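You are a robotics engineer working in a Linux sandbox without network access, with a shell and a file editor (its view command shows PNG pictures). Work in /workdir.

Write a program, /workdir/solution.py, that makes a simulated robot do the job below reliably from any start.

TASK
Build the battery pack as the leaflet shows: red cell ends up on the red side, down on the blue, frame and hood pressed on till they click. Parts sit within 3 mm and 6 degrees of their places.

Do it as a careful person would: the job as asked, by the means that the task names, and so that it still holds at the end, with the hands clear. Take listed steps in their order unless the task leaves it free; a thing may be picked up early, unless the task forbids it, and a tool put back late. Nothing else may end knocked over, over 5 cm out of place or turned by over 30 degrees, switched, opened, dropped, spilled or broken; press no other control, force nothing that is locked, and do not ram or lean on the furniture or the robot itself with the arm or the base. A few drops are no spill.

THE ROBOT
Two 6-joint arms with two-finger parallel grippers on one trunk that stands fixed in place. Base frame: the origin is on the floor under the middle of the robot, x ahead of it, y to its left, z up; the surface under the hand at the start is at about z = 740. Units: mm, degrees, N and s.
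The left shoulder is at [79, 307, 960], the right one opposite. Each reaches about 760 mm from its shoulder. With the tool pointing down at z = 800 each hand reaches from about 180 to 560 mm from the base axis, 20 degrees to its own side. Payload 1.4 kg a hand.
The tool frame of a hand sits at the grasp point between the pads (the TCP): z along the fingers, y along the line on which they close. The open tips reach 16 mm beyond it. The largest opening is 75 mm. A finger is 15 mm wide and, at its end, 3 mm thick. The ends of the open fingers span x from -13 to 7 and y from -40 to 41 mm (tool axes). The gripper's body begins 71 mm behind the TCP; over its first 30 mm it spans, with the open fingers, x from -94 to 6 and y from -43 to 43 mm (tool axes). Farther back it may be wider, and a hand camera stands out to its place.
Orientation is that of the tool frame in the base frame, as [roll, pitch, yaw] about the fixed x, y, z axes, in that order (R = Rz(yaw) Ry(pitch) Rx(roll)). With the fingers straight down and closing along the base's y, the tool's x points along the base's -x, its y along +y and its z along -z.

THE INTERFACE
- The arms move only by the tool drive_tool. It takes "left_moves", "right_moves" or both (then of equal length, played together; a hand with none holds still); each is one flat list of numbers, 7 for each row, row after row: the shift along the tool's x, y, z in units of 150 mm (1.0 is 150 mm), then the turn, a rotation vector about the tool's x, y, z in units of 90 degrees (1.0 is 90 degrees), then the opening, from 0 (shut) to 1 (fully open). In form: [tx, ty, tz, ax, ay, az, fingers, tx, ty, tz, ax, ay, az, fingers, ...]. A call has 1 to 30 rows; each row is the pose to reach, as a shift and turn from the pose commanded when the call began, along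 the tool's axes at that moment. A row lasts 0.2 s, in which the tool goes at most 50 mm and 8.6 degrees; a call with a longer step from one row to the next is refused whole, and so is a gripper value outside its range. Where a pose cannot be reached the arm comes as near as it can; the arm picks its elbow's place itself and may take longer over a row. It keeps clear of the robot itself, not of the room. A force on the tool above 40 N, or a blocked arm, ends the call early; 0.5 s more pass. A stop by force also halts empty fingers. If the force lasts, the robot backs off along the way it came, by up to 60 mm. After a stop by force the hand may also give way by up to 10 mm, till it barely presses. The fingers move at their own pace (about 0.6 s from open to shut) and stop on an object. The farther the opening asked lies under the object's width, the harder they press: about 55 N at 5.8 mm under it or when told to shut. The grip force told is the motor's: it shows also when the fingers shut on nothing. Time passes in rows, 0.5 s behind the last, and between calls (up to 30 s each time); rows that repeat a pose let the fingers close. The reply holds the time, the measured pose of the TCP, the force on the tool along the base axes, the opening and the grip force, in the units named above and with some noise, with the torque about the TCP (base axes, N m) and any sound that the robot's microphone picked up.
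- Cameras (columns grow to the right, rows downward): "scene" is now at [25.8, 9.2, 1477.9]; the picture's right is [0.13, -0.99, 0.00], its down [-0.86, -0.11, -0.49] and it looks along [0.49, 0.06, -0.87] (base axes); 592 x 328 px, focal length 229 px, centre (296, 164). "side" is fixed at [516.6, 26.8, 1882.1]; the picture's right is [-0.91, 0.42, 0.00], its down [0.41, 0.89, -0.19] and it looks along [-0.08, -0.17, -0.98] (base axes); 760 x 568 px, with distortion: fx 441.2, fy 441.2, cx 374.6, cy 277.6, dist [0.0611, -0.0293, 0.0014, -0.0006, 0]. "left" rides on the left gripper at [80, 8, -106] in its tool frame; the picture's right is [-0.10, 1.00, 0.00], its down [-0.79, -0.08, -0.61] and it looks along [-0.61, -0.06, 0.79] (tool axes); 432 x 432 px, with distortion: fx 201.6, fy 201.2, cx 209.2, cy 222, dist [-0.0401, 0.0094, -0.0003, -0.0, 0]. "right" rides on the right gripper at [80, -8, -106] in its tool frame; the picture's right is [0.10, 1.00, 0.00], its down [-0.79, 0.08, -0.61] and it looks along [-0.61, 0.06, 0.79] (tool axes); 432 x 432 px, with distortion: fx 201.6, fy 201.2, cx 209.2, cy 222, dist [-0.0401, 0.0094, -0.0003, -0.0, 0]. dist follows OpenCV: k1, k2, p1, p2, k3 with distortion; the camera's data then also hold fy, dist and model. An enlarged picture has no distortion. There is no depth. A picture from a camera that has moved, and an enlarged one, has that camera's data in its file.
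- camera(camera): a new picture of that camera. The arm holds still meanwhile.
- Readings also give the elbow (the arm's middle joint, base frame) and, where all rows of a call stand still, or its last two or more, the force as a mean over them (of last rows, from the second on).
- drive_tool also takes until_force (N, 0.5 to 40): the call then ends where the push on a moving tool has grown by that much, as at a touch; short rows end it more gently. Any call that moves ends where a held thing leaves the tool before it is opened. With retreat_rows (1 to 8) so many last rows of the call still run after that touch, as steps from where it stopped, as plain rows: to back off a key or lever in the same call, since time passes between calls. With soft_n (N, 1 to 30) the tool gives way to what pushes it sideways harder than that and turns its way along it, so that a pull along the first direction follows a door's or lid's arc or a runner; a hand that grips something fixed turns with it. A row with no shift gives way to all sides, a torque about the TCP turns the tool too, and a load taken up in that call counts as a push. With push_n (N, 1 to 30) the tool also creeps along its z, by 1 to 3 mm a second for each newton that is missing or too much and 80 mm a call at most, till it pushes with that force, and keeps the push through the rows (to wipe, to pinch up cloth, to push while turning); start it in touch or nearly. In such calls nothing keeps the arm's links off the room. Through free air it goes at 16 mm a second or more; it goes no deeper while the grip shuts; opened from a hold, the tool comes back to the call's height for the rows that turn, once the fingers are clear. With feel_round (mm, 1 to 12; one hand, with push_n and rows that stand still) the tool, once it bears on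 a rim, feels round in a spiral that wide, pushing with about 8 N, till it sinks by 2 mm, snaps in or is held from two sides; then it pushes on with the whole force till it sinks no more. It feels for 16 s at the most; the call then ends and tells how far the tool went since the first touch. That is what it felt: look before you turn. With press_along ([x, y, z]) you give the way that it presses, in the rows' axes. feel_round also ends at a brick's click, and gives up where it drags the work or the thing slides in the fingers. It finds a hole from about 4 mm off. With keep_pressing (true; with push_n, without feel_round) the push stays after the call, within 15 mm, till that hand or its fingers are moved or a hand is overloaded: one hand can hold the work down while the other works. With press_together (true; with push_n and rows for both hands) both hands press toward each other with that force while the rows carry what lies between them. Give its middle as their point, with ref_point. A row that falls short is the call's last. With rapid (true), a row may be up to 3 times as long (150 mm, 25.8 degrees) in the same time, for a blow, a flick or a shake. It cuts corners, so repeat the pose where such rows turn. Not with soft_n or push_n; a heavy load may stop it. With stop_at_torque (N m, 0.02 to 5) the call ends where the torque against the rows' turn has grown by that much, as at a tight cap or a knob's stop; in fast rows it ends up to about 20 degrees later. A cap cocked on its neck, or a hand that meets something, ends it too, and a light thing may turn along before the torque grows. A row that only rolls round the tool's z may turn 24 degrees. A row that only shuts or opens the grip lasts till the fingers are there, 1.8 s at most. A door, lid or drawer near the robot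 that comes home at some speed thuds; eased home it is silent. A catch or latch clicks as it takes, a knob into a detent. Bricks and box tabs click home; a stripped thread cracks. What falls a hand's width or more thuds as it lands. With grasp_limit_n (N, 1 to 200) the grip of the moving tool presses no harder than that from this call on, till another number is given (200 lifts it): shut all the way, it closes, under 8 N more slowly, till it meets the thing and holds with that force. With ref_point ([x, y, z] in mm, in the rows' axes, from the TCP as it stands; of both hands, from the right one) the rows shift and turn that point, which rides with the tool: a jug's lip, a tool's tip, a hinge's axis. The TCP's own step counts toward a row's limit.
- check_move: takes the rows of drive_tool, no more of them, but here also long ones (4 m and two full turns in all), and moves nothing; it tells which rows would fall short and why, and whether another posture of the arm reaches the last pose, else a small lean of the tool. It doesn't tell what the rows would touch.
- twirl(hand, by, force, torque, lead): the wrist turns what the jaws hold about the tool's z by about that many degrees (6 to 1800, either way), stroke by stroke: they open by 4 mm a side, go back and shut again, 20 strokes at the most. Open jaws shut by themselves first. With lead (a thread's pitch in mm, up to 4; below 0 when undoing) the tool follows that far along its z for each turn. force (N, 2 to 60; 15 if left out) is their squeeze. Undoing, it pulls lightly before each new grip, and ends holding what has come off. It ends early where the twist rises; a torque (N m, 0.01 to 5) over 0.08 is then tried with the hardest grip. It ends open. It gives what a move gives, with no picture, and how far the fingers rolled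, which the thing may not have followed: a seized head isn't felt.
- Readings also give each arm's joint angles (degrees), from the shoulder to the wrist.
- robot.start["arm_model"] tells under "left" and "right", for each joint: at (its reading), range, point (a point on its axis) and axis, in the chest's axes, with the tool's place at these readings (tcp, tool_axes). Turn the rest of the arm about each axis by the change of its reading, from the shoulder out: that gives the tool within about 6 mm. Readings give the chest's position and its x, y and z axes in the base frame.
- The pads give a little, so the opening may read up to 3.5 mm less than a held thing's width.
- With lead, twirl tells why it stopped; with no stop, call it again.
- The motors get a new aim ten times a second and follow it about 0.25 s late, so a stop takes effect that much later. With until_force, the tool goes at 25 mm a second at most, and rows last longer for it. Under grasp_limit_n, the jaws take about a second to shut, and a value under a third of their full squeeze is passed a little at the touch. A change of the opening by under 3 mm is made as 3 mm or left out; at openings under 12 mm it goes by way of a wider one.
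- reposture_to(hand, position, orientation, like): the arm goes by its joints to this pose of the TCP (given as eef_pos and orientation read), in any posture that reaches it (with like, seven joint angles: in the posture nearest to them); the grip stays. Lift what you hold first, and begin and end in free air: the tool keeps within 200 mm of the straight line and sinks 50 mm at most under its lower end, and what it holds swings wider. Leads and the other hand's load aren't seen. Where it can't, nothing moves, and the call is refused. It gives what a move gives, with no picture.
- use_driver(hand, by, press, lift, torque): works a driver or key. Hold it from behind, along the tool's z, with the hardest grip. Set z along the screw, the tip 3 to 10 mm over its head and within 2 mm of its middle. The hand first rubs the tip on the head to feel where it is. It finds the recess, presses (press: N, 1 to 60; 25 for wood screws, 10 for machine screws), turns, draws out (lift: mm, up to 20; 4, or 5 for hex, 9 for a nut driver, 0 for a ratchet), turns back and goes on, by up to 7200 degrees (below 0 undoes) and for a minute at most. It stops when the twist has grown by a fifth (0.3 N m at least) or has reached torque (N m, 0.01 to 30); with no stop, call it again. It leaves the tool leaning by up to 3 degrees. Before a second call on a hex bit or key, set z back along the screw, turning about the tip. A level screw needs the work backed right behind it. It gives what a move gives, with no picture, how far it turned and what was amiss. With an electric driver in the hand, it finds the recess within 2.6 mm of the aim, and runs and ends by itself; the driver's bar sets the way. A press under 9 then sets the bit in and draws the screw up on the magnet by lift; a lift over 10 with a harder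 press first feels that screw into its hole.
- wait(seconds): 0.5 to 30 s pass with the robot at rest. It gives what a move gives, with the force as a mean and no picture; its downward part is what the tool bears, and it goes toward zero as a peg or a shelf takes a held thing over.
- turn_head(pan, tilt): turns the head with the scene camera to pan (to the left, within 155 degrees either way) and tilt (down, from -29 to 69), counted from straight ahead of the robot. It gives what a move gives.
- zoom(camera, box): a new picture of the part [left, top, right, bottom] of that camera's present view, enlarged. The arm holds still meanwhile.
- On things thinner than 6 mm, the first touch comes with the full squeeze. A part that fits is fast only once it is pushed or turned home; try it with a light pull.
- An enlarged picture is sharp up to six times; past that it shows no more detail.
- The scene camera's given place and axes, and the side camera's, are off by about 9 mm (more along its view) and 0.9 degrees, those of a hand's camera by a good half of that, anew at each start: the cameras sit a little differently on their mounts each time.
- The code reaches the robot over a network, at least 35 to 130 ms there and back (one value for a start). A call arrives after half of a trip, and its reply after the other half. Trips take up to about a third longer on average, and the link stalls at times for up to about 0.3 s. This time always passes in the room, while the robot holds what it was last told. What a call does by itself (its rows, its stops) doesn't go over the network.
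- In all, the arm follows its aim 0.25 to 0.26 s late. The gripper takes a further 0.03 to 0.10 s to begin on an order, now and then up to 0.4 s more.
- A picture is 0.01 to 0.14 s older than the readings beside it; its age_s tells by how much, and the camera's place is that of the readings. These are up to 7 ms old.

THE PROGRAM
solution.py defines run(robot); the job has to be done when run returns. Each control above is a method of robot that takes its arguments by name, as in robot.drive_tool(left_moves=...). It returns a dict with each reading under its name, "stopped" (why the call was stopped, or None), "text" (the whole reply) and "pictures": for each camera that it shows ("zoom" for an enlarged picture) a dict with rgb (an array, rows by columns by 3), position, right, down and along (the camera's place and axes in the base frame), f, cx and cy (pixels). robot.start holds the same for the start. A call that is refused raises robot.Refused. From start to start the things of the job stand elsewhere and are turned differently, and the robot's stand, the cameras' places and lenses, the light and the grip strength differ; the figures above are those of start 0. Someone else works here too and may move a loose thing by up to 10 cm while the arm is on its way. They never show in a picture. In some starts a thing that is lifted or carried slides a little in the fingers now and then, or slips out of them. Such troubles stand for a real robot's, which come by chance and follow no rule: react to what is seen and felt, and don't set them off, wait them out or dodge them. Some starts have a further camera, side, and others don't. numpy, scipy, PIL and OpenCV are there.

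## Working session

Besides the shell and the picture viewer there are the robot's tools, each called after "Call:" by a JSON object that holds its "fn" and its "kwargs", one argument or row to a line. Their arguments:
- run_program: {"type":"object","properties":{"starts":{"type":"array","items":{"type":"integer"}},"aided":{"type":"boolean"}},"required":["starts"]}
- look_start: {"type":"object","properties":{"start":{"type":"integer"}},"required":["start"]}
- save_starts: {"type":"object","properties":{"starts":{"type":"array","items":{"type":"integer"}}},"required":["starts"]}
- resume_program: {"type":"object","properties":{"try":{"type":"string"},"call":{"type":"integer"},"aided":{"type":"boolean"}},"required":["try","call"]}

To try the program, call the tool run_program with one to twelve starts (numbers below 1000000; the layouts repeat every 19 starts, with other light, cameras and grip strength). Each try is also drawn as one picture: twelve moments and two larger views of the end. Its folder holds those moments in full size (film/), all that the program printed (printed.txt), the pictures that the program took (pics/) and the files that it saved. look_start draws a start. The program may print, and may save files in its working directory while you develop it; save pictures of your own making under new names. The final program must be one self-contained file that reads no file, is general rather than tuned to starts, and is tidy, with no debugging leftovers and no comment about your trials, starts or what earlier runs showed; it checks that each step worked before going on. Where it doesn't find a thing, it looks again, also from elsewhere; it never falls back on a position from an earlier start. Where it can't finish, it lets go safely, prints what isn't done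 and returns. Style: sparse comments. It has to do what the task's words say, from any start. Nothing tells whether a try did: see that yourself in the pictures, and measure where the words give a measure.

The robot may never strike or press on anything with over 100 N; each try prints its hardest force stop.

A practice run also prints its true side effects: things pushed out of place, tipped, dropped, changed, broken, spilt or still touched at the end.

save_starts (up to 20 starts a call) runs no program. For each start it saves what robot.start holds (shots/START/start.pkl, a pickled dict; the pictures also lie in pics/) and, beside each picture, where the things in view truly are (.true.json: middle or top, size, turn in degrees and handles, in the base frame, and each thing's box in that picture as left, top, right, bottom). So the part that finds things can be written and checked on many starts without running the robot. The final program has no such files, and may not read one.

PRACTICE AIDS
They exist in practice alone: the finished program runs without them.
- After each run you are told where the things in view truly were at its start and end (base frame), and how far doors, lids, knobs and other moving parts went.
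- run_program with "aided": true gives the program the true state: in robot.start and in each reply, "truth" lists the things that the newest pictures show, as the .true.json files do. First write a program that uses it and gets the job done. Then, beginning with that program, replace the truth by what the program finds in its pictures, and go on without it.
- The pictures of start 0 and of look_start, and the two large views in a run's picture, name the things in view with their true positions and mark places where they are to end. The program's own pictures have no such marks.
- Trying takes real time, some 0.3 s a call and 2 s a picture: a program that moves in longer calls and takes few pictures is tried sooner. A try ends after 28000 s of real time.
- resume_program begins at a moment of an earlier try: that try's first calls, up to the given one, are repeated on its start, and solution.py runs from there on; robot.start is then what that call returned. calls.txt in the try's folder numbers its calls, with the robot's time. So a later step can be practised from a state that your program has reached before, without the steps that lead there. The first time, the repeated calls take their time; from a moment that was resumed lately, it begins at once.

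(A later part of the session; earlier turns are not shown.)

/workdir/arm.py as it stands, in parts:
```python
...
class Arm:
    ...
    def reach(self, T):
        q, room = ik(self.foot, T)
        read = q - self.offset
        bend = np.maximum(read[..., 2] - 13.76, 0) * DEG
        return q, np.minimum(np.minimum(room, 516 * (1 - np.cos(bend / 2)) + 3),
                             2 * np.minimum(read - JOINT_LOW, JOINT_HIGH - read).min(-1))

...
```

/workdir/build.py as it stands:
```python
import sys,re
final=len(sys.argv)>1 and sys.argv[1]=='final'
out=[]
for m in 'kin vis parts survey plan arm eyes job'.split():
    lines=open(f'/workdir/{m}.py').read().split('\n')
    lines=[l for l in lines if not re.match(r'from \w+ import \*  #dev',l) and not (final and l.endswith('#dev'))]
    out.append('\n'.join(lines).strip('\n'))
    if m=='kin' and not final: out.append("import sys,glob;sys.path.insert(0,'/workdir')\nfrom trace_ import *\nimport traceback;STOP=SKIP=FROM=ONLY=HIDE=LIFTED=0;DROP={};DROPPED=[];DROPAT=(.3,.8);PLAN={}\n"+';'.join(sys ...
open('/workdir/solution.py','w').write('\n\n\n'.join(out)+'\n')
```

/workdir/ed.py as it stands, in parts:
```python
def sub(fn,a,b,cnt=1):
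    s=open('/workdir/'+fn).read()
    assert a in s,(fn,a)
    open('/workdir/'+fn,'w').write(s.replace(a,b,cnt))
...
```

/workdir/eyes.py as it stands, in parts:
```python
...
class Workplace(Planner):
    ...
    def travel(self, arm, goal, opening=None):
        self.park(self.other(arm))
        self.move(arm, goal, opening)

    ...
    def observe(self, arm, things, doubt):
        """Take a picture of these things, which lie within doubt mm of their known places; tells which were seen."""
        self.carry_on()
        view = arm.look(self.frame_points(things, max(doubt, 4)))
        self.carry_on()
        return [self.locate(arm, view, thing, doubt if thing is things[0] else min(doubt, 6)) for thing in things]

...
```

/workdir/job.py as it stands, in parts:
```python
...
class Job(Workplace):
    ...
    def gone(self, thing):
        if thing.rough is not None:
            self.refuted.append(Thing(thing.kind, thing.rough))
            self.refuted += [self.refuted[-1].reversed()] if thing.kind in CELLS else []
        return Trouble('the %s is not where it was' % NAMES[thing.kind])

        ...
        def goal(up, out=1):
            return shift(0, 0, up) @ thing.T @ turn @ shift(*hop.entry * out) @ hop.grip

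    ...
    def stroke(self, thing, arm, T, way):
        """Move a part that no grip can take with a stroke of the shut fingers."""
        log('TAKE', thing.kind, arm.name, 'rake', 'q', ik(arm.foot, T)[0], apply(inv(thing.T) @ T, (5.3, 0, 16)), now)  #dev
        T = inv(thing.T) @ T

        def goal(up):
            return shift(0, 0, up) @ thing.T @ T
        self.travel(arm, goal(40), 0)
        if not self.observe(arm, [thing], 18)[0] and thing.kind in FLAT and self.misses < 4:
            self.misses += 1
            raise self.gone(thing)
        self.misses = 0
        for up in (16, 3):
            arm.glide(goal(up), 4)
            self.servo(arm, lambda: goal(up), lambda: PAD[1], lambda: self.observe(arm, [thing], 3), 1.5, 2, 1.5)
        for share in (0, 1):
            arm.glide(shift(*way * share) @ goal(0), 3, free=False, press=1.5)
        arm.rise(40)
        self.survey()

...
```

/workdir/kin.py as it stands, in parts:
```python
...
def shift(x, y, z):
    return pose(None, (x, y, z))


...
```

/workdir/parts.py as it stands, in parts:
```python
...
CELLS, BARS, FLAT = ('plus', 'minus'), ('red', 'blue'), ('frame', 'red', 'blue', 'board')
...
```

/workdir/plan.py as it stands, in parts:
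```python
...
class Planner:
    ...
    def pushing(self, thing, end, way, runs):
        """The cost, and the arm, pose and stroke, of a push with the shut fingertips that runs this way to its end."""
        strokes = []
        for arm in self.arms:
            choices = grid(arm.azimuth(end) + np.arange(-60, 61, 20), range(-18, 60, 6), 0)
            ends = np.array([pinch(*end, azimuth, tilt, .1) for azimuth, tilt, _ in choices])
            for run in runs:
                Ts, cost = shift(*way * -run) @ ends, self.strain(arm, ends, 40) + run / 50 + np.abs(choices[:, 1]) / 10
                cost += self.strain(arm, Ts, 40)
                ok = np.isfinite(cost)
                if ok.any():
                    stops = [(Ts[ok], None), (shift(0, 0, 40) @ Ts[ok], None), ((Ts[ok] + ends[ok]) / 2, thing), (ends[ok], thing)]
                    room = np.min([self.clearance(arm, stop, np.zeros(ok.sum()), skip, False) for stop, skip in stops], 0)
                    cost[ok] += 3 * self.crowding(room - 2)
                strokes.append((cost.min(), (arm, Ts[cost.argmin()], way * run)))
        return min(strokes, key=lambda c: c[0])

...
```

```bash
cd /workdir && cat eyes.py
```

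```text
from arm import *  #dev

PARK = np.array([85, -10, 80, 75, 0, 0.])
# What the filter estimates: each arm's bias, the places of the base and of a loose thing, and the seat of a part in the fingers.
BIAS, BASE, LOOSE, HOLD = np.arange(18).reshape(2, 9), np.arange(18, 21), np.arange(21, 24), np.arange(24, 30)


def bias_doubt():
    """Covariance of an arm's bias. Hand down in front of the shoulder, the readings are right to some millimetres."""
    spread = np.diag([.7, 1.2, 1.2, 3.5, 2, 3, 4, 4, 2.5])
    spread[6:] -= jacobian(np.array([0, 25, 75, 80, 0, 0.]))[:3] @ spread[:6]
    return spread @ spread.T


def tipping(pivot, axis, angle):
    """Covariance of a pose that may be tipped by about that angle about an axis through the pivot."""
    way = np.r_[np.cross(pivot, axis) * DEG, axis] * angle
    return np.outer(way, way)


class Workplace(Planner):
    """Keeps the planner's knowledge up to date from the cameras."""

    def __init__(self, robot):
        super().__init__()
        self.robot, self.arms = robot, [Arm(robot, 'left'), Arm(robot, 'right')]
        self.todo, self.seating, self.refuted, self.setbacks = list(SEATS), None, [], 0
        self.pairs, self.sighted, self.bench_map = {}, False, None
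        self.doubt = block_diag(bias_doubt(), bias_doubt(), np.diag(np.r_[20, 20, 2, np.zeros(9)] ** 2))

    def other(self, arm):
        return self.arms[arm is self.arms[0]]

    def travel(self, arm, goal, opening=None):
        self.park(self.other(arm))
        self.move(arm, goal, opening)

    def beside(self, arm, plan, *args):
        """Plan for one arm with the other one's hand in the way."""
        other = self.other(arm)
        self.hands = [] if other.parked else [Thing('hand', other.tcp, gripper_shape(other.width, True))]
        self.hands += [Thing(other.held.kind, other.tcp @ inv(other.hold))] if other.held else []
        result, self.hands = plan(arm, *args), []
        return result

    def move(self, arm, goal, opening=None):
        for _ in range(2):
            if arm.unsure:
                arm.jump(arm.q)
            path = self.beside(arm, self.path, goal)
            if path is None:
                raise Trouble('there is no clear way for the %s arm' % arm.name)
            arm.sweep(path, opening)
            if not arm.unsure:
                return

    def park(self, arm):
        if not arm.parked:
            q = PARK * (arm.side, 1, 1, 1, 1, 1)
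            if self.base:
                self.move(arm, fk(arm.foot, q))
            else:
                arm.jump(q)
            arm.parked = True

    def head_view(self, pan, tilt):
        self.robot.turn_head(pan=pan, tilt=tilt)
        full = self.robot.camera(camera='scene')['pictures']['scene']
        view = View(full)
        uv = view.pixel(apply(inv(view.cam), grid((160, 870), (-660, 730), (TABLE, TABLE + 75))))
        lo, hi, size = np.maximum(uv.min(0), 0), np.minimum(uv.max(0), view.size), view.size * view.f / 800
        count = np.ceil((hi - lo - 6) / (size - 6)).astype(int)
        corners = grid(*(np.linspace(lo[i], hi[i] - size[i], count[i]) for i in (0, 1)), 0)[:, :2]
        tiles = [self.robot.zoom(camera='scene', box=np.r_[c, c + size].tolist())['pictures']['zoom'] for c in corners]
        pickle.dump((full, tiles), open('survey%d.pkl' % len(glob.glob('survey*')), 'wb'))  #dev
        log('  truth', len(glob.glob('survey*')) - 1, truths(self.robot.camera(camera='scene')))  #dev
        return View(stitch(full, tiles))

    def survey(self):
        """Find the base and all parts that are not yet in the pack."""
        for arm in self.arms:
            self.park(arm)
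            self.distrust(arm)
        kinds, best = [kind for kind, _ in self.todo] + ['holder'], []
        for pan, tilt in ((0, 55), (20, 62), (-20, 48)):
            survey = Survey(self.head_view(pan, tilt))
            if not self.base:
                self.base = survey.find_base()
                if not self.base:
                    continue
                self.walls, self.bench_map = survey.walls, survey.bench
                self.bench = cv2.convexHull(survey.xy[survey.bench].astype(np.float32))
            back = self.base.rough @ inv(self.base.T)
            pack = [Thing(t.kind, back @ t.T, t.shape) for t in [self.base] + self.placed]
            best = max(best, survey.find_parts(kinds, pack, self.refuted, kinds[0] if self.setbacks else None), key=len)
            if len(best) >= len(kinds) - bool(self.seating):
                break
        self.loose = best
        if HIDE: self.loose = [t for t in best if t.kind not in HIDE]  #dev
        self.share_cells()
        if self.base:
            self.align()
        log('survey', [(t.kind, np.round(t.centre).astype(int).tolist(), int(lean(t.T))) for t in self.loose])  #dev

    def share_cells(self):
        """The cells are all alike: one that lies, or stands the wrong way up, goes to the row that lacks one."""
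        lacking, spare = [kind for kind, _ in self.todo if kind in CELLS], []
        for cell in [t for t in self.loose if t.kind in CELLS]:
            if cell.kind in lacking and lean(cell.T) < 45:
                lacking.remove(cell.kind)
            else:
                spare.append(cell)
        for cell, kind in zip(spare, lacking):
            if cell.kind != kind:
                self.loose[self.loose.index(cell)] = cell.reversed()

    def missing(self, kind):
        """Whether the bench shows fewer parts of this sort than the pack still needs."""
        return sum(family(t.kind) == family(kind) for t in self.loose) < sum(family(k) == family(kind) for k, _ in self.todo)

    def search_by_hand(self, kind):
        """Look over the bench with the hand cameras for a part that the head camera does not show."""
        self.refuted = []
        for arm in self.arms:
            for azimuth in (-40 * arm.side, 10 * arm.side):
                if self.missing(kind):
                    self.travel(arm, pose(tool(azimuth, 0), arm.origin + rz(azimuth) @ (350, 0, -10)), 75)
                    survey = Survey(arm.wide_view(), self.bench_map)
                    for thing in survey.find_parts([kind], [self.base] + self.placed + self.loose + self.walls, (), kind, 1.45):
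                        thing.rough = None
                        self.loose.append(thing)
                        log('  found by hand', thing.kind, thing.centre, lean(thing.T), thing.note)  #dev
                    self.share_cells()

    def align(self):
        """Correct what the head camera saw by what the hand cameras have seen since."""
        self.pairs['base'] = (self.base.rough[:2, 3], self.base.T[:2, 3])
        head, hand = np.moveaxis(list(self.pairs.values()), 1, 0)

        def kernel(a, b):
            return 25 ** 2 + (a - head[0]) @ (b - head[0]).T * .02 ** 2
        weights = np.linalg.solve(kernel(head, head) + 9 * np.eye(len(head)), hand - head)
        for thing in self.loose + self.walls:
            if thing.rough is not None:
                thing.T = shift(*(kernel(thing.rough[None, :2, 3], head) @ weights)[0], 0) @ thing.rough

    def occluders(self, arm, view, thing):
        eye, far = inv(view.cam), norm(thing.centre - view.cam[:3, 3]) + 80
        out = [(t.shape, eye @ t.T) for t in [self.base] + self.placed + self.loose
               if t is not thing and norm(t.centre - view.cam[:3, 3]) < far]
        return out + [(gripper_shape(each.width, each is not arm), eye @ each.tcp) for each in self.arms
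                      if each is arm or not each.parked]

    @staticmethod
    def frame_points(things, margin):
        corners = np.vstack([apply(t.T, t.shape.corners() * ((.65, .7, 1) if t.kind == 'base' else 1)) for t in things])
        return (corners[:, None] + margin * np.r_[np.eye(3), -np.eye(3)]).reshape(-1, 3)

    def find(self, arm, view, thing, doubt, choices):
        """Fit a thing that lies within doubt mm of a pose in one of these lists; gives its pose in the camera's frame."""
        others, eye = self.occluders(arm, view, thing), inv(view.cam)
        middle = apply(eye, thing.centre)
        way, pixels, fits = middle / norm(middle), view.f / norm(middle), []
        spread = np.r_[[max(doubt, 3)] * 3, [2.5 if doubt > 5 or thing is arm.held else 1.5] * 3]

        def best_with(T, reach):
            """Fits are weighed by their number of edges, lest a pose win that hides most of them."""
            fit = refine(view, thing.shape, T, spread, others, reach)
            fits.append(((fit[1] - .42) * (len(visible(view, thing.shape, fit[0], others)[0]) if fit[1] > .42 else 1), fit))
            return max(fits, key=lambda c: c[0])[1]
        for poses in choices:
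            poses = [eye @ T for T in poses]
            if doubt > 5:
                rolls = (0, -3, 3) if doubt > 15 else (0,)
                poses = [shift(*way * d) @ twist(np.r_[0, 0, 0, way * roll]) @ T for T in poses for roll in rolls
                         for d in np.linspace(-doubt, doubt, 5 if doubt > 15 else 3) * .7]
            best = best_with(slide(view, thing.shape, poses, doubt * pixels, others), (9, 6, 4, 3) if doubt > 5 else (6, 4, 3))
            if best[1] > .66:
                return best
        for step in np.r_[np.eye(3), -np.eye(3)] * 7 if doubt > 5 else ():
            best = best_with(best[0] @ shift(*step), (6, 4, 3))
        return best

    def holder(self, thing):
        return next((arm for arm in self.arms if arm.held is thing), None)

    def swung(self, thing):
        """Lists of poses to try for a thing: as it is known, then turned ever farther about the fingers or on the bench."""
        arm = self.holder(thing)
        pivot = apply(arm.tcp, (0, 0, 11)) if arm else thing.centre

        def turned(axis, angles):
            return [shift(*pivot) @ twist(np.r_[0, 0, 0, axis * a]) @ shift(*-pivot) @ thing.T for a in angles]
        choices = [[thing.T]] + ([[arm.tcp @ inv(arm.hop.grip)]] if arm else [])
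        if thing.kind != 'base' and (thing.kind not in CELLS or not arm and lean(thing.T) > 30):
            choices += [turned(thing.T[:3, 2] if arm else np.eye(3)[2], (a, -a)) for a in (6, 12, 18, 24)]
        if arm:
            choices += [turned(arm.tcp[:3, 1], (a, -a)) for a in (7, 14, 22, 30)]
        return choices

    def find_handle(self, arm, hood):
        """From afar the hood's two ends look alike: turn it about if the handle shows at the other one."""
        view = arm.look(self.frame_points([hood], 25))
        seen = self.find(arm, view, hood, 18, self.swung(hood))[0]
        turn = shift(0, 0, 41.5) @ twist(np.r_[0, 0, 0, 180 * hood.T[2, :3]]) @ shift(0, 0, -41.5)
        others = self.occluders(arm, view, hood)
        shown = [refine(view, HANDLE, T, (2, 2, 2, .3, .3, .3), others + [(hood.shape, T)], (5, 3))[1] or .52
                 for T in (seen, seen @ turn)]
        log('  handle', snap('handle', view, [(hood.shape, seen)]), shown)  #dev
        if shown[1] > shown[0] + .08:
            hood.T = hood.T @ turn
            hood.rough = None if hood.rough is None else hood.rough @ turn

    def carry_on(self):
        for arm in self.arms:
            if arm.held:
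                arm.held.T = arm.tcp @ inv(arm.hold)

    def observe(self, arm, things, doubt):
        """Take a picture of these things, which lie within doubt mm of their known places; tells which were seen."""
        self.carry_on()
        view = arm.look(self.frame_points(things, max(doubt, 4)))
        self.carry_on()
        return [self.locate(arm, view, thing, doubt if thing is things[0] else min(doubt, 6)) for thing in things]

    def locate(self, arm, view, thing, doubt):
        seen, quality, information = self.find(arm, view, thing, doubt, self.swung(thing)[:None if doubt > 5 else 1])
        n = snap(thing.kind, view, [(thing.shape, seen, self.occluders(arm, view, thing))])  #dev
        log('  see', n, arm.name[0], thing.kind, 'q', quality, 'moved', untwist(inv(thing.T) @ view.cam @ seen))  #dev
        rough = thing.rough
        if quality < (.6 if thing.kind in CELLS else .42 if thing.kind == 'hood' else .5):
            return False
        place, sharp, tipped = view.cam @ seen, quality > .66, askew(thing.kind, thing.T)
        if (sharp or tipped) and thing in self.loose and not self.holder(thing):
            propped = tipped or apply(place, thing.middle)[2] - thing.centre[2] > 9 or lean(place @ inv(thing.T)) > 10
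            if propped or not self.learn(arm, thing, seen, information, 25):
                log('  PROPPED')  #dev
                thing.T, thing.rough = place, None
                return True
        elif not self.learn(arm, thing, seen, information):
            if not (sharp and thing is self.base and doubt > 5):
                return False
            self.distrust(arm, bias_doubt())
            if not self.learn(arm, thing, seen, information):
                return False
        view.cam = arm.tcp @ arm.mount
        self.carry_on()
        log('      offset', arm.bias, 'at', thing.T[:3, 3], 'left', untwist(inv(thing.T) @ view.cam @ seen), level=2)  #dev
        if thing is self.base and quality > .62:
            arm.trusted, self.sighted = arm.bias, True
        if thing is not self.base and rough is not None:
            if norm(thing.T[:2, 3] - rough[:2, 3] - self.base.T[:2, 3] + self.base.rough[:2, 3]) < 25:
                self.pairs[len(self.pairs)] = (rough[:2, 3], thing.T[:2, 3])
            thing.rough = None
        self.align()
        return True

    def distrust(self, arm, more=0):
        """Fall back on the bias that the last good look at the base gave."""
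        slots = BIAS[self.arms.index(arm)]
        log('  distrust', arm.name, arm.bias - arm.trusted, np.any(more))  #dev
        self.doubt[np.ix_(slots, slots)] += np.diag(arm.bias - arm.trusted) ** 2 + more
        arm.bias = arm.trusted

    def forget(self, slots, spread):
        self.doubt[slots], self.doubt[:, slots] = 0, 0
        self.doubt[slots, slots] = np.square(spread)

    @staticmethod
    def edge_on(thing, eye):
        """Seen nearly edge on, a flat part may seem tipped about its near edge; gives the covariance of that."""
        x, _, z = thing.shape.boxes[0][1]
        return tipping((x * np.sign(eye[0]), 0, z), (0, 1, 0), 7 * ramp((eye[2] - z) / norm(eye[:2]), .5, .25))

    @staticmethod
    def wobble(thing):
        """Covariance of how a loose thing rests; a cell may lean in the holder, and a bar on its side may seem rolled."""
        pivot, angle = ((0, 0, 62), 2.5) if thing.kind in CELLS and lean(thing.T) < 30 else (thing.middle, .5)
        up, roll = np.r_[thing.T[2, :3], 0, 0, 0], tipping(pivot, (0, 1, 0), 4 * (thing.kind in BARS and lean(thing.T) > 60))
        return sum(tipping(pivot, axis, angle) for axis in thing.T[:2, :3]) + np.outer(up, up) * .5 ** 2 + roll

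    def learn(self, arm, thing, seen, information, gate=60):
        """Kalman step from the pose of a thing in the arm's camera."""
        holder = self.holder(thing)
        self.forget(LOOSE, (50, 50, 30))
        for each, joints in zip(self.arms, BIAS[:, :6]):
            moved, each.seen_at = np.abs(each.q - each.seen_at), each.q
            self.doubt[joints, joints] += .03 ** 2
            if moved.max() > .03:
                self.doubt[joints, joints] += (.05 + np.minimum(moved, .5) * (.3, .1, .1, .15, .2, .2)) ** 2
                self.doubt[joints, joints] += min(.005 * norm(moved), .35) ** 2
                self.doubt[HOLD, HOLD] += np.square([.3, .15, .3, .5, .8, .5]) * bool(each.held)

        def tcp(each, x):
            more = x[BIAS[self.arms.index(each)]]
            return fk(each.foot + more[6:], each.q + each.offset + more[:6])

        def slid(T, x):
            return pose(rz(x[2]), T[:3, 3] + (x[0], x[1], 0)) @ pose(T[:3, :3])

        def hold(x):
            return holder.hold @ shift(0, 0, 11) @ twist(x[HOLD]) @ shift(0, 0, -11)

        def miss(x):
            place = tcp(holder, x) @ inv(hold(x)) if holder else slid(thing.T, x[BASE if thing is self.base else LOOSE])
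            return untwist(inv(place) @ tcp(arm, x) @ arm.mount @ seen)
        unit = np.eye(len(self.doubt))
        error = miss(unit[0] * 0)
        J = np.array([miss(step) - error for step in unit * .01]).T * 100
        ray = np.r_[inv(seen)[:3, 3] - thing.middle, 0, 0, 0]
        noise = np.linalg.inv(information) + np.diag([.15, .15, .15, .2, .2, .2]) ** 2 + np.outer(ray, ray) * .005 ** 2
        if holder is arm and thing.kind in FLAT:
            noise += self.edge_on(thing, inv(seen)[:3, 3])
        elif holder is arm and thing.kind == 'hood':
            noise += np.diag([1, .3, 3, .5, .5, 2.5]) ** 2  # its walls' inner edges show through
        elif not holder and thing is not self.base:
            noise += self.wobble(thing)
        S = np.linalg.inv(J @ self.doubt @ J.T + noise)
        if holder and error @ S @ error > 25:
            log('  SLIP', error @ S @ error)  #dev
            self.forget(HOLD, (8, 1, 8, 1.5, 15, 1.5) if thing.kind == 'hood' else (8, 2, 8, 8, 15, 8))
            S = np.linalg.inv(J @ self.doubt @ J.T + noise)
        log('      chi', error @ S @ error, level=2)  #dev
        if error @ S @ error > gate:
            log('  GATE', error @ S @ error)  #dev
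            return False
        gain = self.doubt @ J.T @ S
        x, keep = -gain @ error, unit - gain @ J
        self.doubt = keep @ self.doubt @ keep.T + gain @ noise @ gain.T
        if thing is not self.base and not holder:
            thing.T = slid(thing.T, x[LOOSE])
        if holder:
            holder.hold = hold(x)
        for each, slots in zip(self.arms, BIAS):
            each.bias = each.bias + x[slots]
        before, self.base.T = self.base.T, slid(self.base.T, x[BASE])
        for part in self.placed:
            part.T = self.base.T @ inv(before) @ part.T
        return True

    def calibrate(self, arm):
        """Find the camera's mount from the fingers, then the joint offsets from views of the base."""
        for x, y, z in ((290, 310, 190), (270, 200, 200), (300, 380, 210)):
            if not arm.calibrated:
                self.travel(arm, pose(tool(0, -12), (x, y * arm.side, TABLE + z)), 55)
                arm.find_mount()
        seen = 0
        for how in ((0, 15, 0), (-25, 30, 25), (25, 30, -25), (0, 35, 0), (10, 5, 0)):
            T = self.overlook(arm, self.base.centre, *how)
            if seen < 3 and T is not None:
                self.travel(arm, T)
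                seen += self.observe(arm, [self.base], 20 if seen else 45)[0]
        if not arm.calibrated:
            raise Trouble('the %s camera does not see its fingers' % arm.name)
```

```bash
cd /workdir && python3 - <<'E'
import glob,re,numpy as np
rows=[]
for f in sorted(glob.glob('runs/0[345]*/log.txt')):
    last=''
    if int(f[5:8])<36: continue
    for l in open(f):
        if l.startswith(('TAKE','INSERT','PRESS')): last=l[:26]
        if l.startswith('    LAG'):
            v=[float(x) for x in l.split()[1:]]
            q=np.array(v[1:7]); lag=np.array(v[13:19]); free=v[25]
            rows.append((f[5:-8],last,q[2],np.abs(lag).max(),free))
import collections
q=np.array([r[2] for r in rows]); lag=np.array([r[3] for r in rows]); fr=np.array([r[4] for r in rows])>0
for lo,hi in ((0,22),(22,26),(26,30),(30,34),(34,38),(38,42),(42,50),(50,60),(60,200)):
    m=(q>=lo)&(q<hi)&fr
    if m.any(): print(lo,hi,m.sum(),np.round(np.percentile(lag[m],[50,90,100]),2))
c=collections.Counter((r[0],r[1]) for r in rows if r[2]<32)
for k,v in c.items(): print(k,v, round(min(r[2] for r in rows if (r[0],r[1])==k),1), round(max(r[3] for r in rows if (r[0],r[1])==k and r[2]<32),1))
E
```

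```text
0 22 2 [3.98 5.46 5.83]
22 26 8 [2.17 2.95 3.11]
26 30 7 [1.56 3.56 5.57]
30 34 14 [0.88 1.48 1.72]
34 38 55 [0.88 1.46 3.59]
38 42 101 [0.87 1.38 3.26]
42 50 338 [0.8  1.25 2.4 ]
50 60 1168 [0.8  1.13 2.26]
60 200 8053 [0.72 1.03 4.96]
('037_start87', 'TAKE red right stage q [ 8') 1 31.0 1.4
('038_start60', 'TAKE hood right final q [-') 2 30.8 1.2
('041_start77', 'TAKE board right final q [') 1 31.4 1.0
('047_start103', 'INSERT blue q [18.54 66.74') 1 24.8 0.9
('049_start117', 'TAKE minus right stage q [') 5 25.5 2.2
('049_start118', 'TAKE minus left final q [-') 2 24.6 2.5
('050_start112', 'TAKE minus left stage q [ ') 6 25.2 2.2
('053_start130', 'INSERT red q [ 23.31  66.0') 4 25.9 2.8
('053_start163', 'TAKE red right rake q [ 4.') 9 19.1 5.8
```

```bash
cd /workdir && python3 - <<'E'
from ed import *
sub('job.py', """        self.travel(arm, goal(40), 0)
        if not self.observe(arm, [thing], 18)[0] and thing.kind in FLAT and self.misses < 4:
            self.misses += 1
            raise self.gone(thing)
        self.misses = 0
""", """        self.travel(arm, goal(40), 0)
        room = arm.reach(goal(0))[1]
        if not self.observe(arm, [thing], 18)[0] and thing.kind in FLAT and self.misses < 4:
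            self.misses += 1
            raise self.gone(thing)
        self.misses = 0
        if arm.reach(goal(0))[1] < min(room - 2.5, 9):
            log('  too far', room, arm.reach(goal(0))[1])  #dev
            return  # at full stretch the arm sways: the stroke has to be planned anew
""")
sub('plan.py', """                    stops = [(Ts[ok], None), (shift(0, 0, 40) @ Ts[ok], None), ((Ts[ok] + ends[ok]) / 2, thing), (ends[ok], thing)]
""", """                    first, last = Ts[ok], ends[ok]
                    stops = [(first, None), (shift(0, 0, 40) @ first, None), ((first + last) / 2, thing), (last, thing)]
""")
E
cat ed.py; python3 build.py final; python3 lint.py; python3 build.py dev
```

```text
def sub(fn,a,b,cnt=1):
    s=open('/workdir/'+fn).read()
    assert a in s,(fn,a)
    open('/workdir/'+fn,'w').write(s.replace(a,b,cnt))
def between(fn,a,b,new):
    s=open('/workdir/'+fn).read();i=s.index(a);j=s.index(b,i) if b else len(s)
    open('/workdir/'+fn,'w').write(s[:i]+new+s[j:])
attrs never read set()
dev words []
```

Call:
{"fn": "run_program", "kwargs": {
  "starts": [182,201,220,239,258,277]
}}

```text
start 182: the program ran to its end; ended at 1035 s after 546 calls; force stops 0; side effects: none; picture: runs/054_start182/film.png
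truly, at the start (base frame, mm): green pack cell middle [351.0, -31.0, 775.0], turned 24.0 degrees; green pack cell middle [639.0, 47.0, 775.0], turned 121.0 degrees; green pack cell middle [562.0, 160.0, 775.0], turned -179.0 degrees; green pack cell middle [504.0, 139.0, 779.0], turned -88.0 degrees; green pack cell middle [452.0, 187.0, 779.0], turned -88.0 degrees; green pack cell middle [500.0, 239.0, 779.0], turned -88.0 degrees; red bus bar middle [779.0, -210.0, 754.0], turned -179.0 degrees; blue bus bar middle [383.0, -342.0, 754.0], turned 68.0 degrees; green circuit board middle [491.0, -60.0, 749.0], turned 131.0 degrees; white spacer frame middle [531.0, -264.0, 749.0], turned -58.0 degrees; clear pack hood middle [505.0, -411.0, 773.0], turned -22.0 degrees; pack base middle [630.0, -90.0, 781.0], turned -90.0 degrees; thing middle [571.0, 515.0, 778.0], turned -90.0 degrees; yellow cell holder middle [477.0, 188.0, 751.0], turned -88.0 degrees
truly, at the end (base frame, mm): green pack cell middle [617.0, -116.0, 789.0], turned 4.0 degrees; green pack cell middle [616.0, -90.0, 789.0], turned 101.0 degrees; green pack cell middle [617.0, -64.0, 789.0], turned 162.0 degrees; green pack cell middle [642.0, -116.0, 789.0], turned -101.0 degrees; green pack cell middle [642.0, -89.0, 789.0], turned -123.0 degrees; green pack cell middle [643.0, -64.0, 789.0], turned -106.0 degrees; red bus bar middle [617.0, -90.0, 838.0], turned -90.0 degrees; blue bus bar middle [643.0, -90.0, 838.0], turned -90.0 degrees; green circuit board middle [630.0, -90.0, 842.0], turned -90.0 degrees; white spacer frame middle [629.0, -90.0, 822.0], turned -90.0 degrees; clear pack hood middle [629.0, -90.0, 824.0], turned 90.0 degrees
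The pack is built.

start 201: the program ran to its end; ended at 1297 s after 768 calls; force stops 0; side effects: none; picture: runs/054_start201/film.png
truly, at the start (base frame, mm): green pack cell middle [351.0, -31.0, 775.0], turned 24.0 degrees; green pack cell middle [639.0, 47.0, 775.0], turned 121.0 degrees; green pack cell middle [562.0, 160.0, 775.0], turned -179.0 degrees; green pack cell middle [504.0, 139.0, 779.0], turned -88.0 degrees; green pack cell middle [452.0, 187.0, 779.0], turned -88.0 degrees; green pack cell middle [500.0, 239.0, 779.0], turned -88.0 degrees; red bus bar middle [779.0, -210.0, 754.0], turned -179.0 degrees; blue bus bar middle [383.0, -342.0, 754.0], turned 68.0 degrees; green circuit board middle [491.0, -60.0, 749.0], turned 131.0 degrees; white spacer frame middle [531.0, -264.0, 749.0], turned -58.0 degrees; clear pack hood middle [505.0, -411.0, 773.0], turned -22.0 degrees; thing middle [571.0, 515.0, 778.0], turned -90.0 degrees; pack base middle [630.0, -90.0, 781.0], turned -90.0 degrees; yellow cell holder middle [477.0, 188.0, 751.0], turned -88.0 degrees
truly, at the end (base frame, mm): green pack cell middle [616.0, -117.0, 789.0], turned 3.0 degrees; green pack cell middle [617.0, -90.0, 789.0], turned 99.0 degrees; green pack cell middle [617.0, -64.0, 789.0], turned 161.0 degrees; green pack cell middle [642.0, -117.0, 789.0], turned -123.0 degrees; green pack cell middle [643.0, -90.0, 789.0], turned -121.0 degrees; green pack cell middle [642.0, -65.0, 789.0], turned -106.0 degrees; red bus bar middle [616.0, -90.0, 838.0], turned -90.0 degrees; blue bus bar middle [642.0, -90.0, 838.0], turned -90.0 degrees; green circuit board middle [630.0, -89.0, 842.0], turned -90.0 degrees; white spacer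 frame middle [630.0, -90.0, 822.0], turned -90.0 degrees; clear pack hood middle [630.0, -90.0, 824.0], turned 90.0 degrees
Setback: the right arm was stopped
Setback: the right arm was stopped
Setback: the right arm was stopped
The pack is built.

start 220: the program ran to its end; ended at 1059 s after 571 calls; force stops 0; side effects: none; picture: runs/054_start220/film.png
truly, at the start (base frame, mm): green pack cell middle [351.0, -31.0, 775.0], turned 24.0 degrees; green pack cell middle [639.0, 47.0, 775.0], turned 121.0 degrees; green pack cell middle [562.0, 160.0, 775.0], turned -179.0 degrees; green pack cell middle [504.0, 139.0, 779.0], turned -88.0 degrees; green pack cell middle [452.0, 187.0, 779.0], turned -88.0 degrees; green pack cell middle [500.0, 239.0, 779.0], turned -88.0 degrees; red bus bar middle [779.0, -210.0, 754.0], turned -179.0 degrees; blue bus bar middle [383.0, -342.0, 754.0], turned 68.0 degrees; green circuit board middle [491.0, -60.0, 749.0], turned 131.0 degrees; white spacer frame middle [531.0, -264.0, 749.0], turned -58.0 degrees; clear pack hood middle [505.0, -411.0, 773.0], turned -22.0 degrees; thing middle [571.0, 515.0, 778.0], turned -90.0 degrees; yellow cell holder middle [477.0, 188.0, 751.0], turned -88.0 degrees; thing middle [569.0, -695.0, 779.0], turned -90.0 degrees
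truly, at the end (base frame, mm): green pack cell middle [617.0, -116.0, 789.0], turned 4.0 degrees; green pack cell middle [617.0, -90.0, 789.0], turned 102.0 degrees; green pack cell middle [617.0, -64.0, 789.0], turned 162.0 degrees; green pack cell middle [643.0, -116.0, 789.0], turned -102.0 degrees; green pack cell middle [643.0, -90.0, 789.0], turned -120.0 degrees; green pack cell middle [643.0, -64.0, 789.0], turned -107.0 degrees; red bus bar middle [616.0, -90.0, 838.0], turned -91.0 degrees; blue bus bar middle [642.0, -90.0, 838.0], turned -91.0 degrees; green circuit board middle [628.0, -90.0, 842.0], turned -90.0 degrees; white spacer frame middle [630.0, -90.0, 822.0], turned -91.0 degrees; clear pack hood middle [630.0, -90.0, 824.0], turned 90.0 degrees
The pack is built.

start 239: the program ran to its end; ended at 1131 s after 612 calls; force stops 0; side effects: none; picture: runs/054_start239/film.png
truly, at the start (base frame, mm): green pack cell middle [351.0, -31.0, 775.0], turned 24.0 degrees; green pack cell middle [639.0, 47.0, 775.0], turned 121.0 degrees; green pack cell middle [562.0, 160.0, 775.0], turned -179.0 degrees; green pack cell middle [504.0, 139.0, 779.0], turned -88.0 degrees; green pack cell middle [452.0, 187.0, 779.0], turned -88.0 degrees; green pack cell middle [500.0, 239.0, 779.0], turned -88.0 degrees; red bus bar middle [779.0, -210.0, 754.0], turned -179.0 degrees; blue bus bar middle [383.0, -342.0, 754.0], turned 68.0 degrees; green circuit board middle [491.0, -60.0, 749.0], turned 131.0 degrees; white spacer frame middle [531.0, -264.0, 749.0], turned -58.0 degrees; clear pack hood middle [505.0, -411.0, 773.0], turned -22.0 degrees; thing middle [571.0, 515.0, 778.0], turned -90.0 degrees; yellow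 cell holder middle [477.0, 188.0, 751.0], turned -88.0 degrees; thing middle [569.0, -695.0, 779.0], turned -90.0 degrees
truly, at the end (base frame, mm): green pack cell middle [617.0, -116.0, 789.0], turned 5.0 degrees; green pack cell middle [617.0, -90.0, 789.0], turned 100.0 degrees; green pack cell middle [617.0, -64.0, 789.0], turned 162.0 degrees; green pack cell middle [643.0, -116.0, 789.0], turned -101.0 degrees; green pack cell middle [643.0, -90.0, 789.0], turned -121.0 degrees; green pack cell middle [642.0, -64.0, 789.0], turned -104.0 degrees; red bus bar middle [617.0, -90.0, 838.0], turned -90.0 degrees; blue bus bar middle [643.0, -90.0, 838.0], turned -90.0 degrees; green circuit board middle [630.0, -91.0, 842.0], turned -90.0 degrees; white spacer frame middle [630.0, -90.0, 822.0], turned -90.0 degrees; clear pack hood middle [630.0, -90.0, 824.0], turned 90.0 degrees
Setback: the frame is not where it was
The pack is built.

start 258: the program ran to its end; ended at 1037 s after 538 calls; force stops 0; side effects: none; picture: runs/054_start258/film.png
truly, at the start (base frame, mm): green pack cell middle [351.0, -31.0, 775.0], turned 24.0 degrees; green pack cell middle [639.0, 47.0, 775.0], turned 121.0 degrees; green pack cell middle [562.0, 160.0, 775.0], turned -179.0 degrees; green pack cell middle [504.0, 139.0, 779.0], turned -88.0 degrees; green pack cell middle [452.0, 187.0, 779.0], turned -88.0 degrees; green pack cell middle [500.0, 239.0, 779.0], turned -88.0 degrees; red bus bar middle [779.0, -210.0, 754.0], turned -179.0 degrees; blue bus bar middle [383.0, -342.0, 754.0], turned 68.0 degrees; green circuit board middle [491.0, -60.0, 749.0], turned 131.0 degrees; white spacer frame middle [531.0, -264.0, 749.0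], turned -58.0 degrees; clear pack hood middle [505.0, -411.0, 773.0], turned -22.0 degrees; thing middle [571.0, 515.0, 778.0], turned -90.0 degrees; yellow cell holder middle [477.0, 188.0, 751.0], turned -88.0 degrees; pack base middle [630.0, -90.0, 781.0], turned -90.0 degrees
truly, at the end (base frame, mm): green pack cell middle [617.0, -117.0, 789.0], turned 4.0 degrees; green pack cell middle [616.0, -91.0, 789.0], turned 91.0 degrees; green pack cell middle [617.0, -65.0, 789.0], turned 162.0 degrees; green pack cell middle [643.0, -116.0, 789.0], turned -107.0 degrees; green pack cell middle [643.0, -91.0, 789.0], turned -117.0 degrees; green pack cell middle [643.0, -65.0, 789.0], turned -108.0 degrees; red bus bar middle [616.0, -91.0, 838.0], turned -90.0 degrees; blue bus bar middle [643.0, -91.0, 838.0], turned -89.0 degrees; green circuit board middle [631.0, -91.0, 842.0], turned -90.0 degrees; white spacer frame middle [629.0, -91.0, 822.0], turned -90.0 degrees; clear pack hood middle [629.0, -91.0, 824.0], turned 90.0 degrees
The pack is built.

start 277: the program ran to its end; ended at 1166 s after 622 calls; force stops 0; side effects: none; picture: runs/054_start277/film.png
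truly, at the start (base frame, mm): green pack cell middle [351.0, -31.0, 775.0], turned 24.0 degrees; green pack cell middle [639.0, 47.0, 775.0], turned 121.0 degrees; green pack cell middle [562.0, 160.0, 775.0], turned -179.0 degrees; green pack cell middle [504.0, 139.0, 779.0], turned -88.0 degrees; green pack cell middle [452.0, 187.0, 779.0], turned -88.0 degrees; green pack cell middle [500.0, 239.0, 779.0], turned -88.0 degrees; red bus bar middle [779.0, -210.0, 754.0], turned -179.0 degrees; blue bus bar middle [383.0, -342.0, 754.0], turned 68.0 degrees; green circuit board middle [491.0, -60.0, 749.0], turned 131.0 degrees; white spacer frame middle [531.0, -264.0, 749.0], turned -58.0 degrees; clear pack hood middle [505.0, -411.0, 773.0], turned -22.0 degrees; thing middle [571.0, 515.0, 778.0], turned -90.0 degrees; yellow cell holder middle [477.0, 188.0, 751.0], turned -88.0 degrees; thing middle [569.0, -695.0, 779.0], turned -90.0 degrees
truly, at the end (base frame, mm): green pack cell middle [616.0, -116.0, 789.0], turned 4.0 degrees; green pack cell middle [616.0, -90.0, 789.0], turned 101.0 degrees; green pack cell middle [616.0, -64.0, 789.0], turned 164.0 degrees; green pack cell middle [643.0, -116.0, 789.0], turned -101.0 degrees; green pack cell middle [643.0, -90.0, 789.0], turned -123.0 degrees; green pack cell middle [642.0, -64.0, 789.0], turned -105.0 degrees; red bus bar middle [616.0, -90.0, 838.0], turned -90.0 degrees; blue bus bar middle [642.0, -90.0, 838.0], turned -91.0 degrees; green circuit board middle [629.0, -91.0, 842.0], turned -90.0 degrees; white spacer frame middle [629.0, -90.0, 822.0], turned -90.0 degrees; clear pack hood middle [629.0, -90.0, 824.0], turned 90.0 degrees
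Setback: the red bus bar is not where it was
Setback: the right arm was stopped
The pack is built.
```

```bash
cd /workdir && for s in 182 201 220 239 258 277; do echo "== $s"; grep -E "rake|too far|TROUBLE|TEXT" runs/054_start$s/log.txt | cut -c1-260; done; grep -B14 -m3 TEXT runs/054_start201/log.txt | grep -v -e chi -e offset | cut -c1-200
```

```text
== 182
  TEXT 486.50 heard: snap
TAKE red right rake q [ 3.2  79.55 48.49 -5.99 -3.15 58.03] [ -1.58 -38.82  10.13] [627.4]
  TEXT 997.80 heard: snap
  TEXT 997.80 stopped in row 11 (right hand): the arm was blocked (hand on something outside); the commanded pose is now the measured one
== 201
  TEXT 131.60 stopped in row 7 (right hand): the held thing left the tool; the commanded pose is now the measured one
TROUBLE the right arm was stopped [131.6] 
  TEXT 503.70 stopped in row 13 (right hand): the held thing left the tool; the commanded pose is now the measured one
TROUBLE the right arm was stopped [503.7] 
  TEXT 558.30 stopped in row 4 (right hand): the held thing left the tool; the commanded pose is now the measured one
TROUBLE the right arm was stopped [558.3] 
  TEXT 673.90 stopped in row 9 (right hand): the arm was blocked (hand on something outside); the commanded pose is now the measured one
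  TEXT 712.10 heard: snap
  TEXT 712.10 stopped in row 10 (right hand): the arm was blocked (hand on something outside); the commanded pose is now the measured one
TAKE red right rake q [ 3.01 80.06 47.72 -5.73 -3.14 58.04] [ -1.58 -38.84  10.14] [859.1]
  TEXT 1260.20 heard: snap
  TEXT 1260.20 stopped in row 12 (right hand): the arm was blocked (hand on something outside); the commanded pose is now the measured one
== 220
  TEXT 486.90 stopped in row 10 (right hand): the arm was blocked (hand on something outside); the commanded pose is now the measured one
  TEXT 523.20 heard: snap
  TEXT 523.20 stopped in row 10 (right hand): the arm was blocked (hand on something outside); the commanded pose is now the measured one
TAKE red right rake q [ 3.14 80.16 47.74 -5.84 -3.15 58.03] [ -1.57 -38.82  10.13] [658.5]
  TEXT 1022.10 heard: snap
  TEXT 1022.10 stopped in row 11 (right hand): the arm was blocked (hand on something outside); the commanded pose is now the measured one
== 239
TROUBLE the frame is not where it was [443.5] 
  TEXT 555.30 stopped in row 10 (right hand): the arm was blocked (hand on something outside); the commanded pose is now the measured one
  TEXT 591.40 heard: snap
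  TEXT 591.40 stopped in row 10 (right hand): the arm was blocked; the commanded pose is now the measured one
TAKE red right rake q [ 3.26 78.99 49.55 -6.49 -3.17 58.02] [ -1.57 -38.83  10.14] [721.3]
  TEXT 1094.10 heard: snap
  TEXT 1094.10 stopped in row 12 (right hand): the arm was blocked (hand on something outside); the commanded pose is now the measured one
== 258
  TEXT 492.00 heard: snap
  TEXT 492.00 stopped in row 10 (right hand): the arm was blocked (hand on something outside); the commanded pose is now the measured one
TAKE red right rake q [ 3.24 80.81 45.75 -4.51 -3.12 58.05] [ -1.58 -38.83  10.13] [614.5]
  TEXT 996.60 heard: snap
  TEXT 996.60 stopped in row 11 (right hand): the arm was blocked (hand on something outside); the commanded pose is now the measured one
== 277
  TEXT 468.40 stopped in row 11 (right hand): the arm was blocked (hand on something outside); the commanded pose is now the measured one
  TEXT 504.30 heard: snap
  TEXT 504.30 stopped in row 10 (right hand): the arm was blocked (hand on something outside); the commanded pose is now the measured one
TAKE red right rake q [ 3.3  83.69 37.31  5.06 -2.94 57.86] [ -1.6  -38.69  10.04] [647.2]
  too far 10.85 4.56
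TAKE red right rake q [ 3.35 87.88 28.56  9.61 -2.89 57.9 ] [ -1.6  -38.7   10.04] [651.3]
TROUBLE the red bus bar is not where it was [658.5] 
TAKE red right rake q [ 3.3  83.82 37.06  5.18 -2.95 57.86] [ -1.59 -38.69  10.04] [695.0]
  too far 10.63 4.73
TAKE red right rake q [ 3.13 87.87 31.85  2.33 -3.1  58.06] [ -1.59 -30.84  10.13] [699.2]
  TEXT 722.90 stopped in row 5 (right hand): the arm was blocked; the commanded pose is now the measured one
TROUBLE the right arm was stopped [722.9] 
TAKE red right rake q [ 3.44 78.13 49.03 -1.1  -2.91 57.88] [ -1.63 -38.74  10.04] [738.0]
  TEXT 1127.10 heard: snap
  TEXT 1127.10 stopped in row 11 (right hand): the arm was blocked (hand on something outside); the commanded pose is now the measured one
   servo [0.58 0.09 2.48] 1.10
    mv r dq [-0.04  1.93  2.06 -5.1  -0.06 -0.12] err [0.07 0.02 0.13 0.46 0.04 0.05] lag [ 0.11  0.77  0.36 -1.05 -0.22 -0.36]
    LAG -1 44.32 56.87 75.91 -2.88 3.67 2.64 0.00 1.00 1.00 -1.00 -1.00 -1.00 0.11 0.77 0.36 -1.05 -0.22 -0.36 -0.04 1.93 2.06 -5.10 -0.06 -0.12 1 0
  see 33 r minus q 0.76 moved [ 0.11  0.24 -0.4  -0.68 -0.22  0.  ]
   servo [1.98 1.95 2.17] 0.56
    mv r dq [ 0.    0.2  -0.62  0.   -0.    0.  ] err [ 0.02  0.09  0.    0.03  0.04 -0.  ] lag [ 0.09  0.69 -0.44 -0.2  -0.24 -0.35]
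    LAG -1 44.35 57.16 75.29 -2.85 3.70 2.64 0.00 1.00 -1.00 0.00 -0.00 -0.00 0.09 0.69 -0.44 -0.20 -0.24 -0.35 0.00 0.20 -0.62 0.00 -0.00 0.00 1 0
  see 34 r minus q 0.77 moved [ 0.04 -0.61 -0.23 -0.7   0.23 -0.  ]
   servo [0.65 0.28 0.85] 0.23
  gripped 19.70 21
  TEXT 131.60 stopped in row 7 (right hand): the held thing left the tool; the commanded pose is now the measured one
--
   servo [1.72 1.02 2.8 ] 0.66
    mv r dq [ 0.    0.   -0.26  0.   -0.45 -0.27] err [ 0.06  0.1  -0.   -0.08  0.2  -0.22] lag [ 0.13  0.4  -0.48 -0.01 -0.58  0.02]
    LAG -1 -4.05 40.93 105.68 11.94 -46.19 -54.54 0.00 0.00 -1.00 0.00 -1.00 -1.00 0.13 0.40 -0.48 -0.01 -0.58 0.02 0.00 0.00 -0.26 0.00 -0.45 -0.27 1 0
  see 170 r frame q 0.77 moved [-0.16  0.16 -0.09 -0.02 -0.1   0.06]
   servo [-0.48  0.14  1.78] 0.15
    mv r dq [ 0.02  2.96  0.62 -3.76  0.04  0.24] err [-0.02 -0.12  0.16 -0.17 -0.01 -0.02] lag [ 0.14  0.8   0.23 -0.42 -0.48  0.18]
    LAG -1 -4.05 43.77 106.46 8.00 -46.16 -54.33 0.00 1.00 1.00 -1.00 -0.00 1.00 0.14 0.80 0.23 -0.42 -0.48 0.18 0.02 2.96 0.62 -3.76 0.04 0.24 1 0
  see 171 r frame q 0.74 moved [ 0.24 -0.16  0.29 -0.1  -0.29  0.22]
   servo [ 0.1  -0.01 -0.23] 0.22
  gripped 2.60 4
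  TEXT 503.70 stopped in row 13 (right hand): the held thing left the tool; the commanded pose is now the measured one
--
   servo [0.46 0.19 0.93] 0.19
    mv r dq [ 0.    0.   -0.08  0.   -0.03  0.1 ] err [ 0.01  0.06 -0.26  0.04  0.11  0.11] lag [ 0.05  0.43 -0.3  -0.28 -0.4   0.12]
    LAG -1 5.89 37.47 122.39 -20.30 -14.90 -14.07 0.00 0.00 -1.00 0.00 -0.00 1.00 0.05 0.43 -0.30 -0.28 -0.40 0.12 0.00 0.00 -0.08 0.00 -0.03 0.10 1 0
  see 178 r frame q 0.75 moved [ 0.13 -0.41 -0.1   0.   -0.08  0.04]
   servo [-1.4  -0.35 -0.25] 0.39
  gripped 2.30 4
    mv r dq [-0.   -8.07 -0.92  8.99 -0.   -0.  ] err [ 0.    0.25 -0.04  0.11 -0.02  0.16] lag [ 0.09 -0.8  -0.44  0.34 -0.25  0.05]
    LAG -1 5.85 29.66 121.42 -11.18 -15.05 -13.95 0.00 -1.00 -1.00 1.00 -0.00 0.00 0.09 -0.80 -0.44 0.34 -0.25 0.05 -0.00 -8.07 -0.92 8.99 -0.00 -0.00 0 1
  see 179 r frame q 0.74 moved [ 0.65 -0.59 -0.13 -0.14  0.01  0.1 ]
INSERT frame q [28.21 59.81 54.31 21.87 20.86 19.84] [556.8]
  TEXT 558.30 stopped in row 4 (right hand): the held thing left the tool; the commanded pose is now the measured one
```

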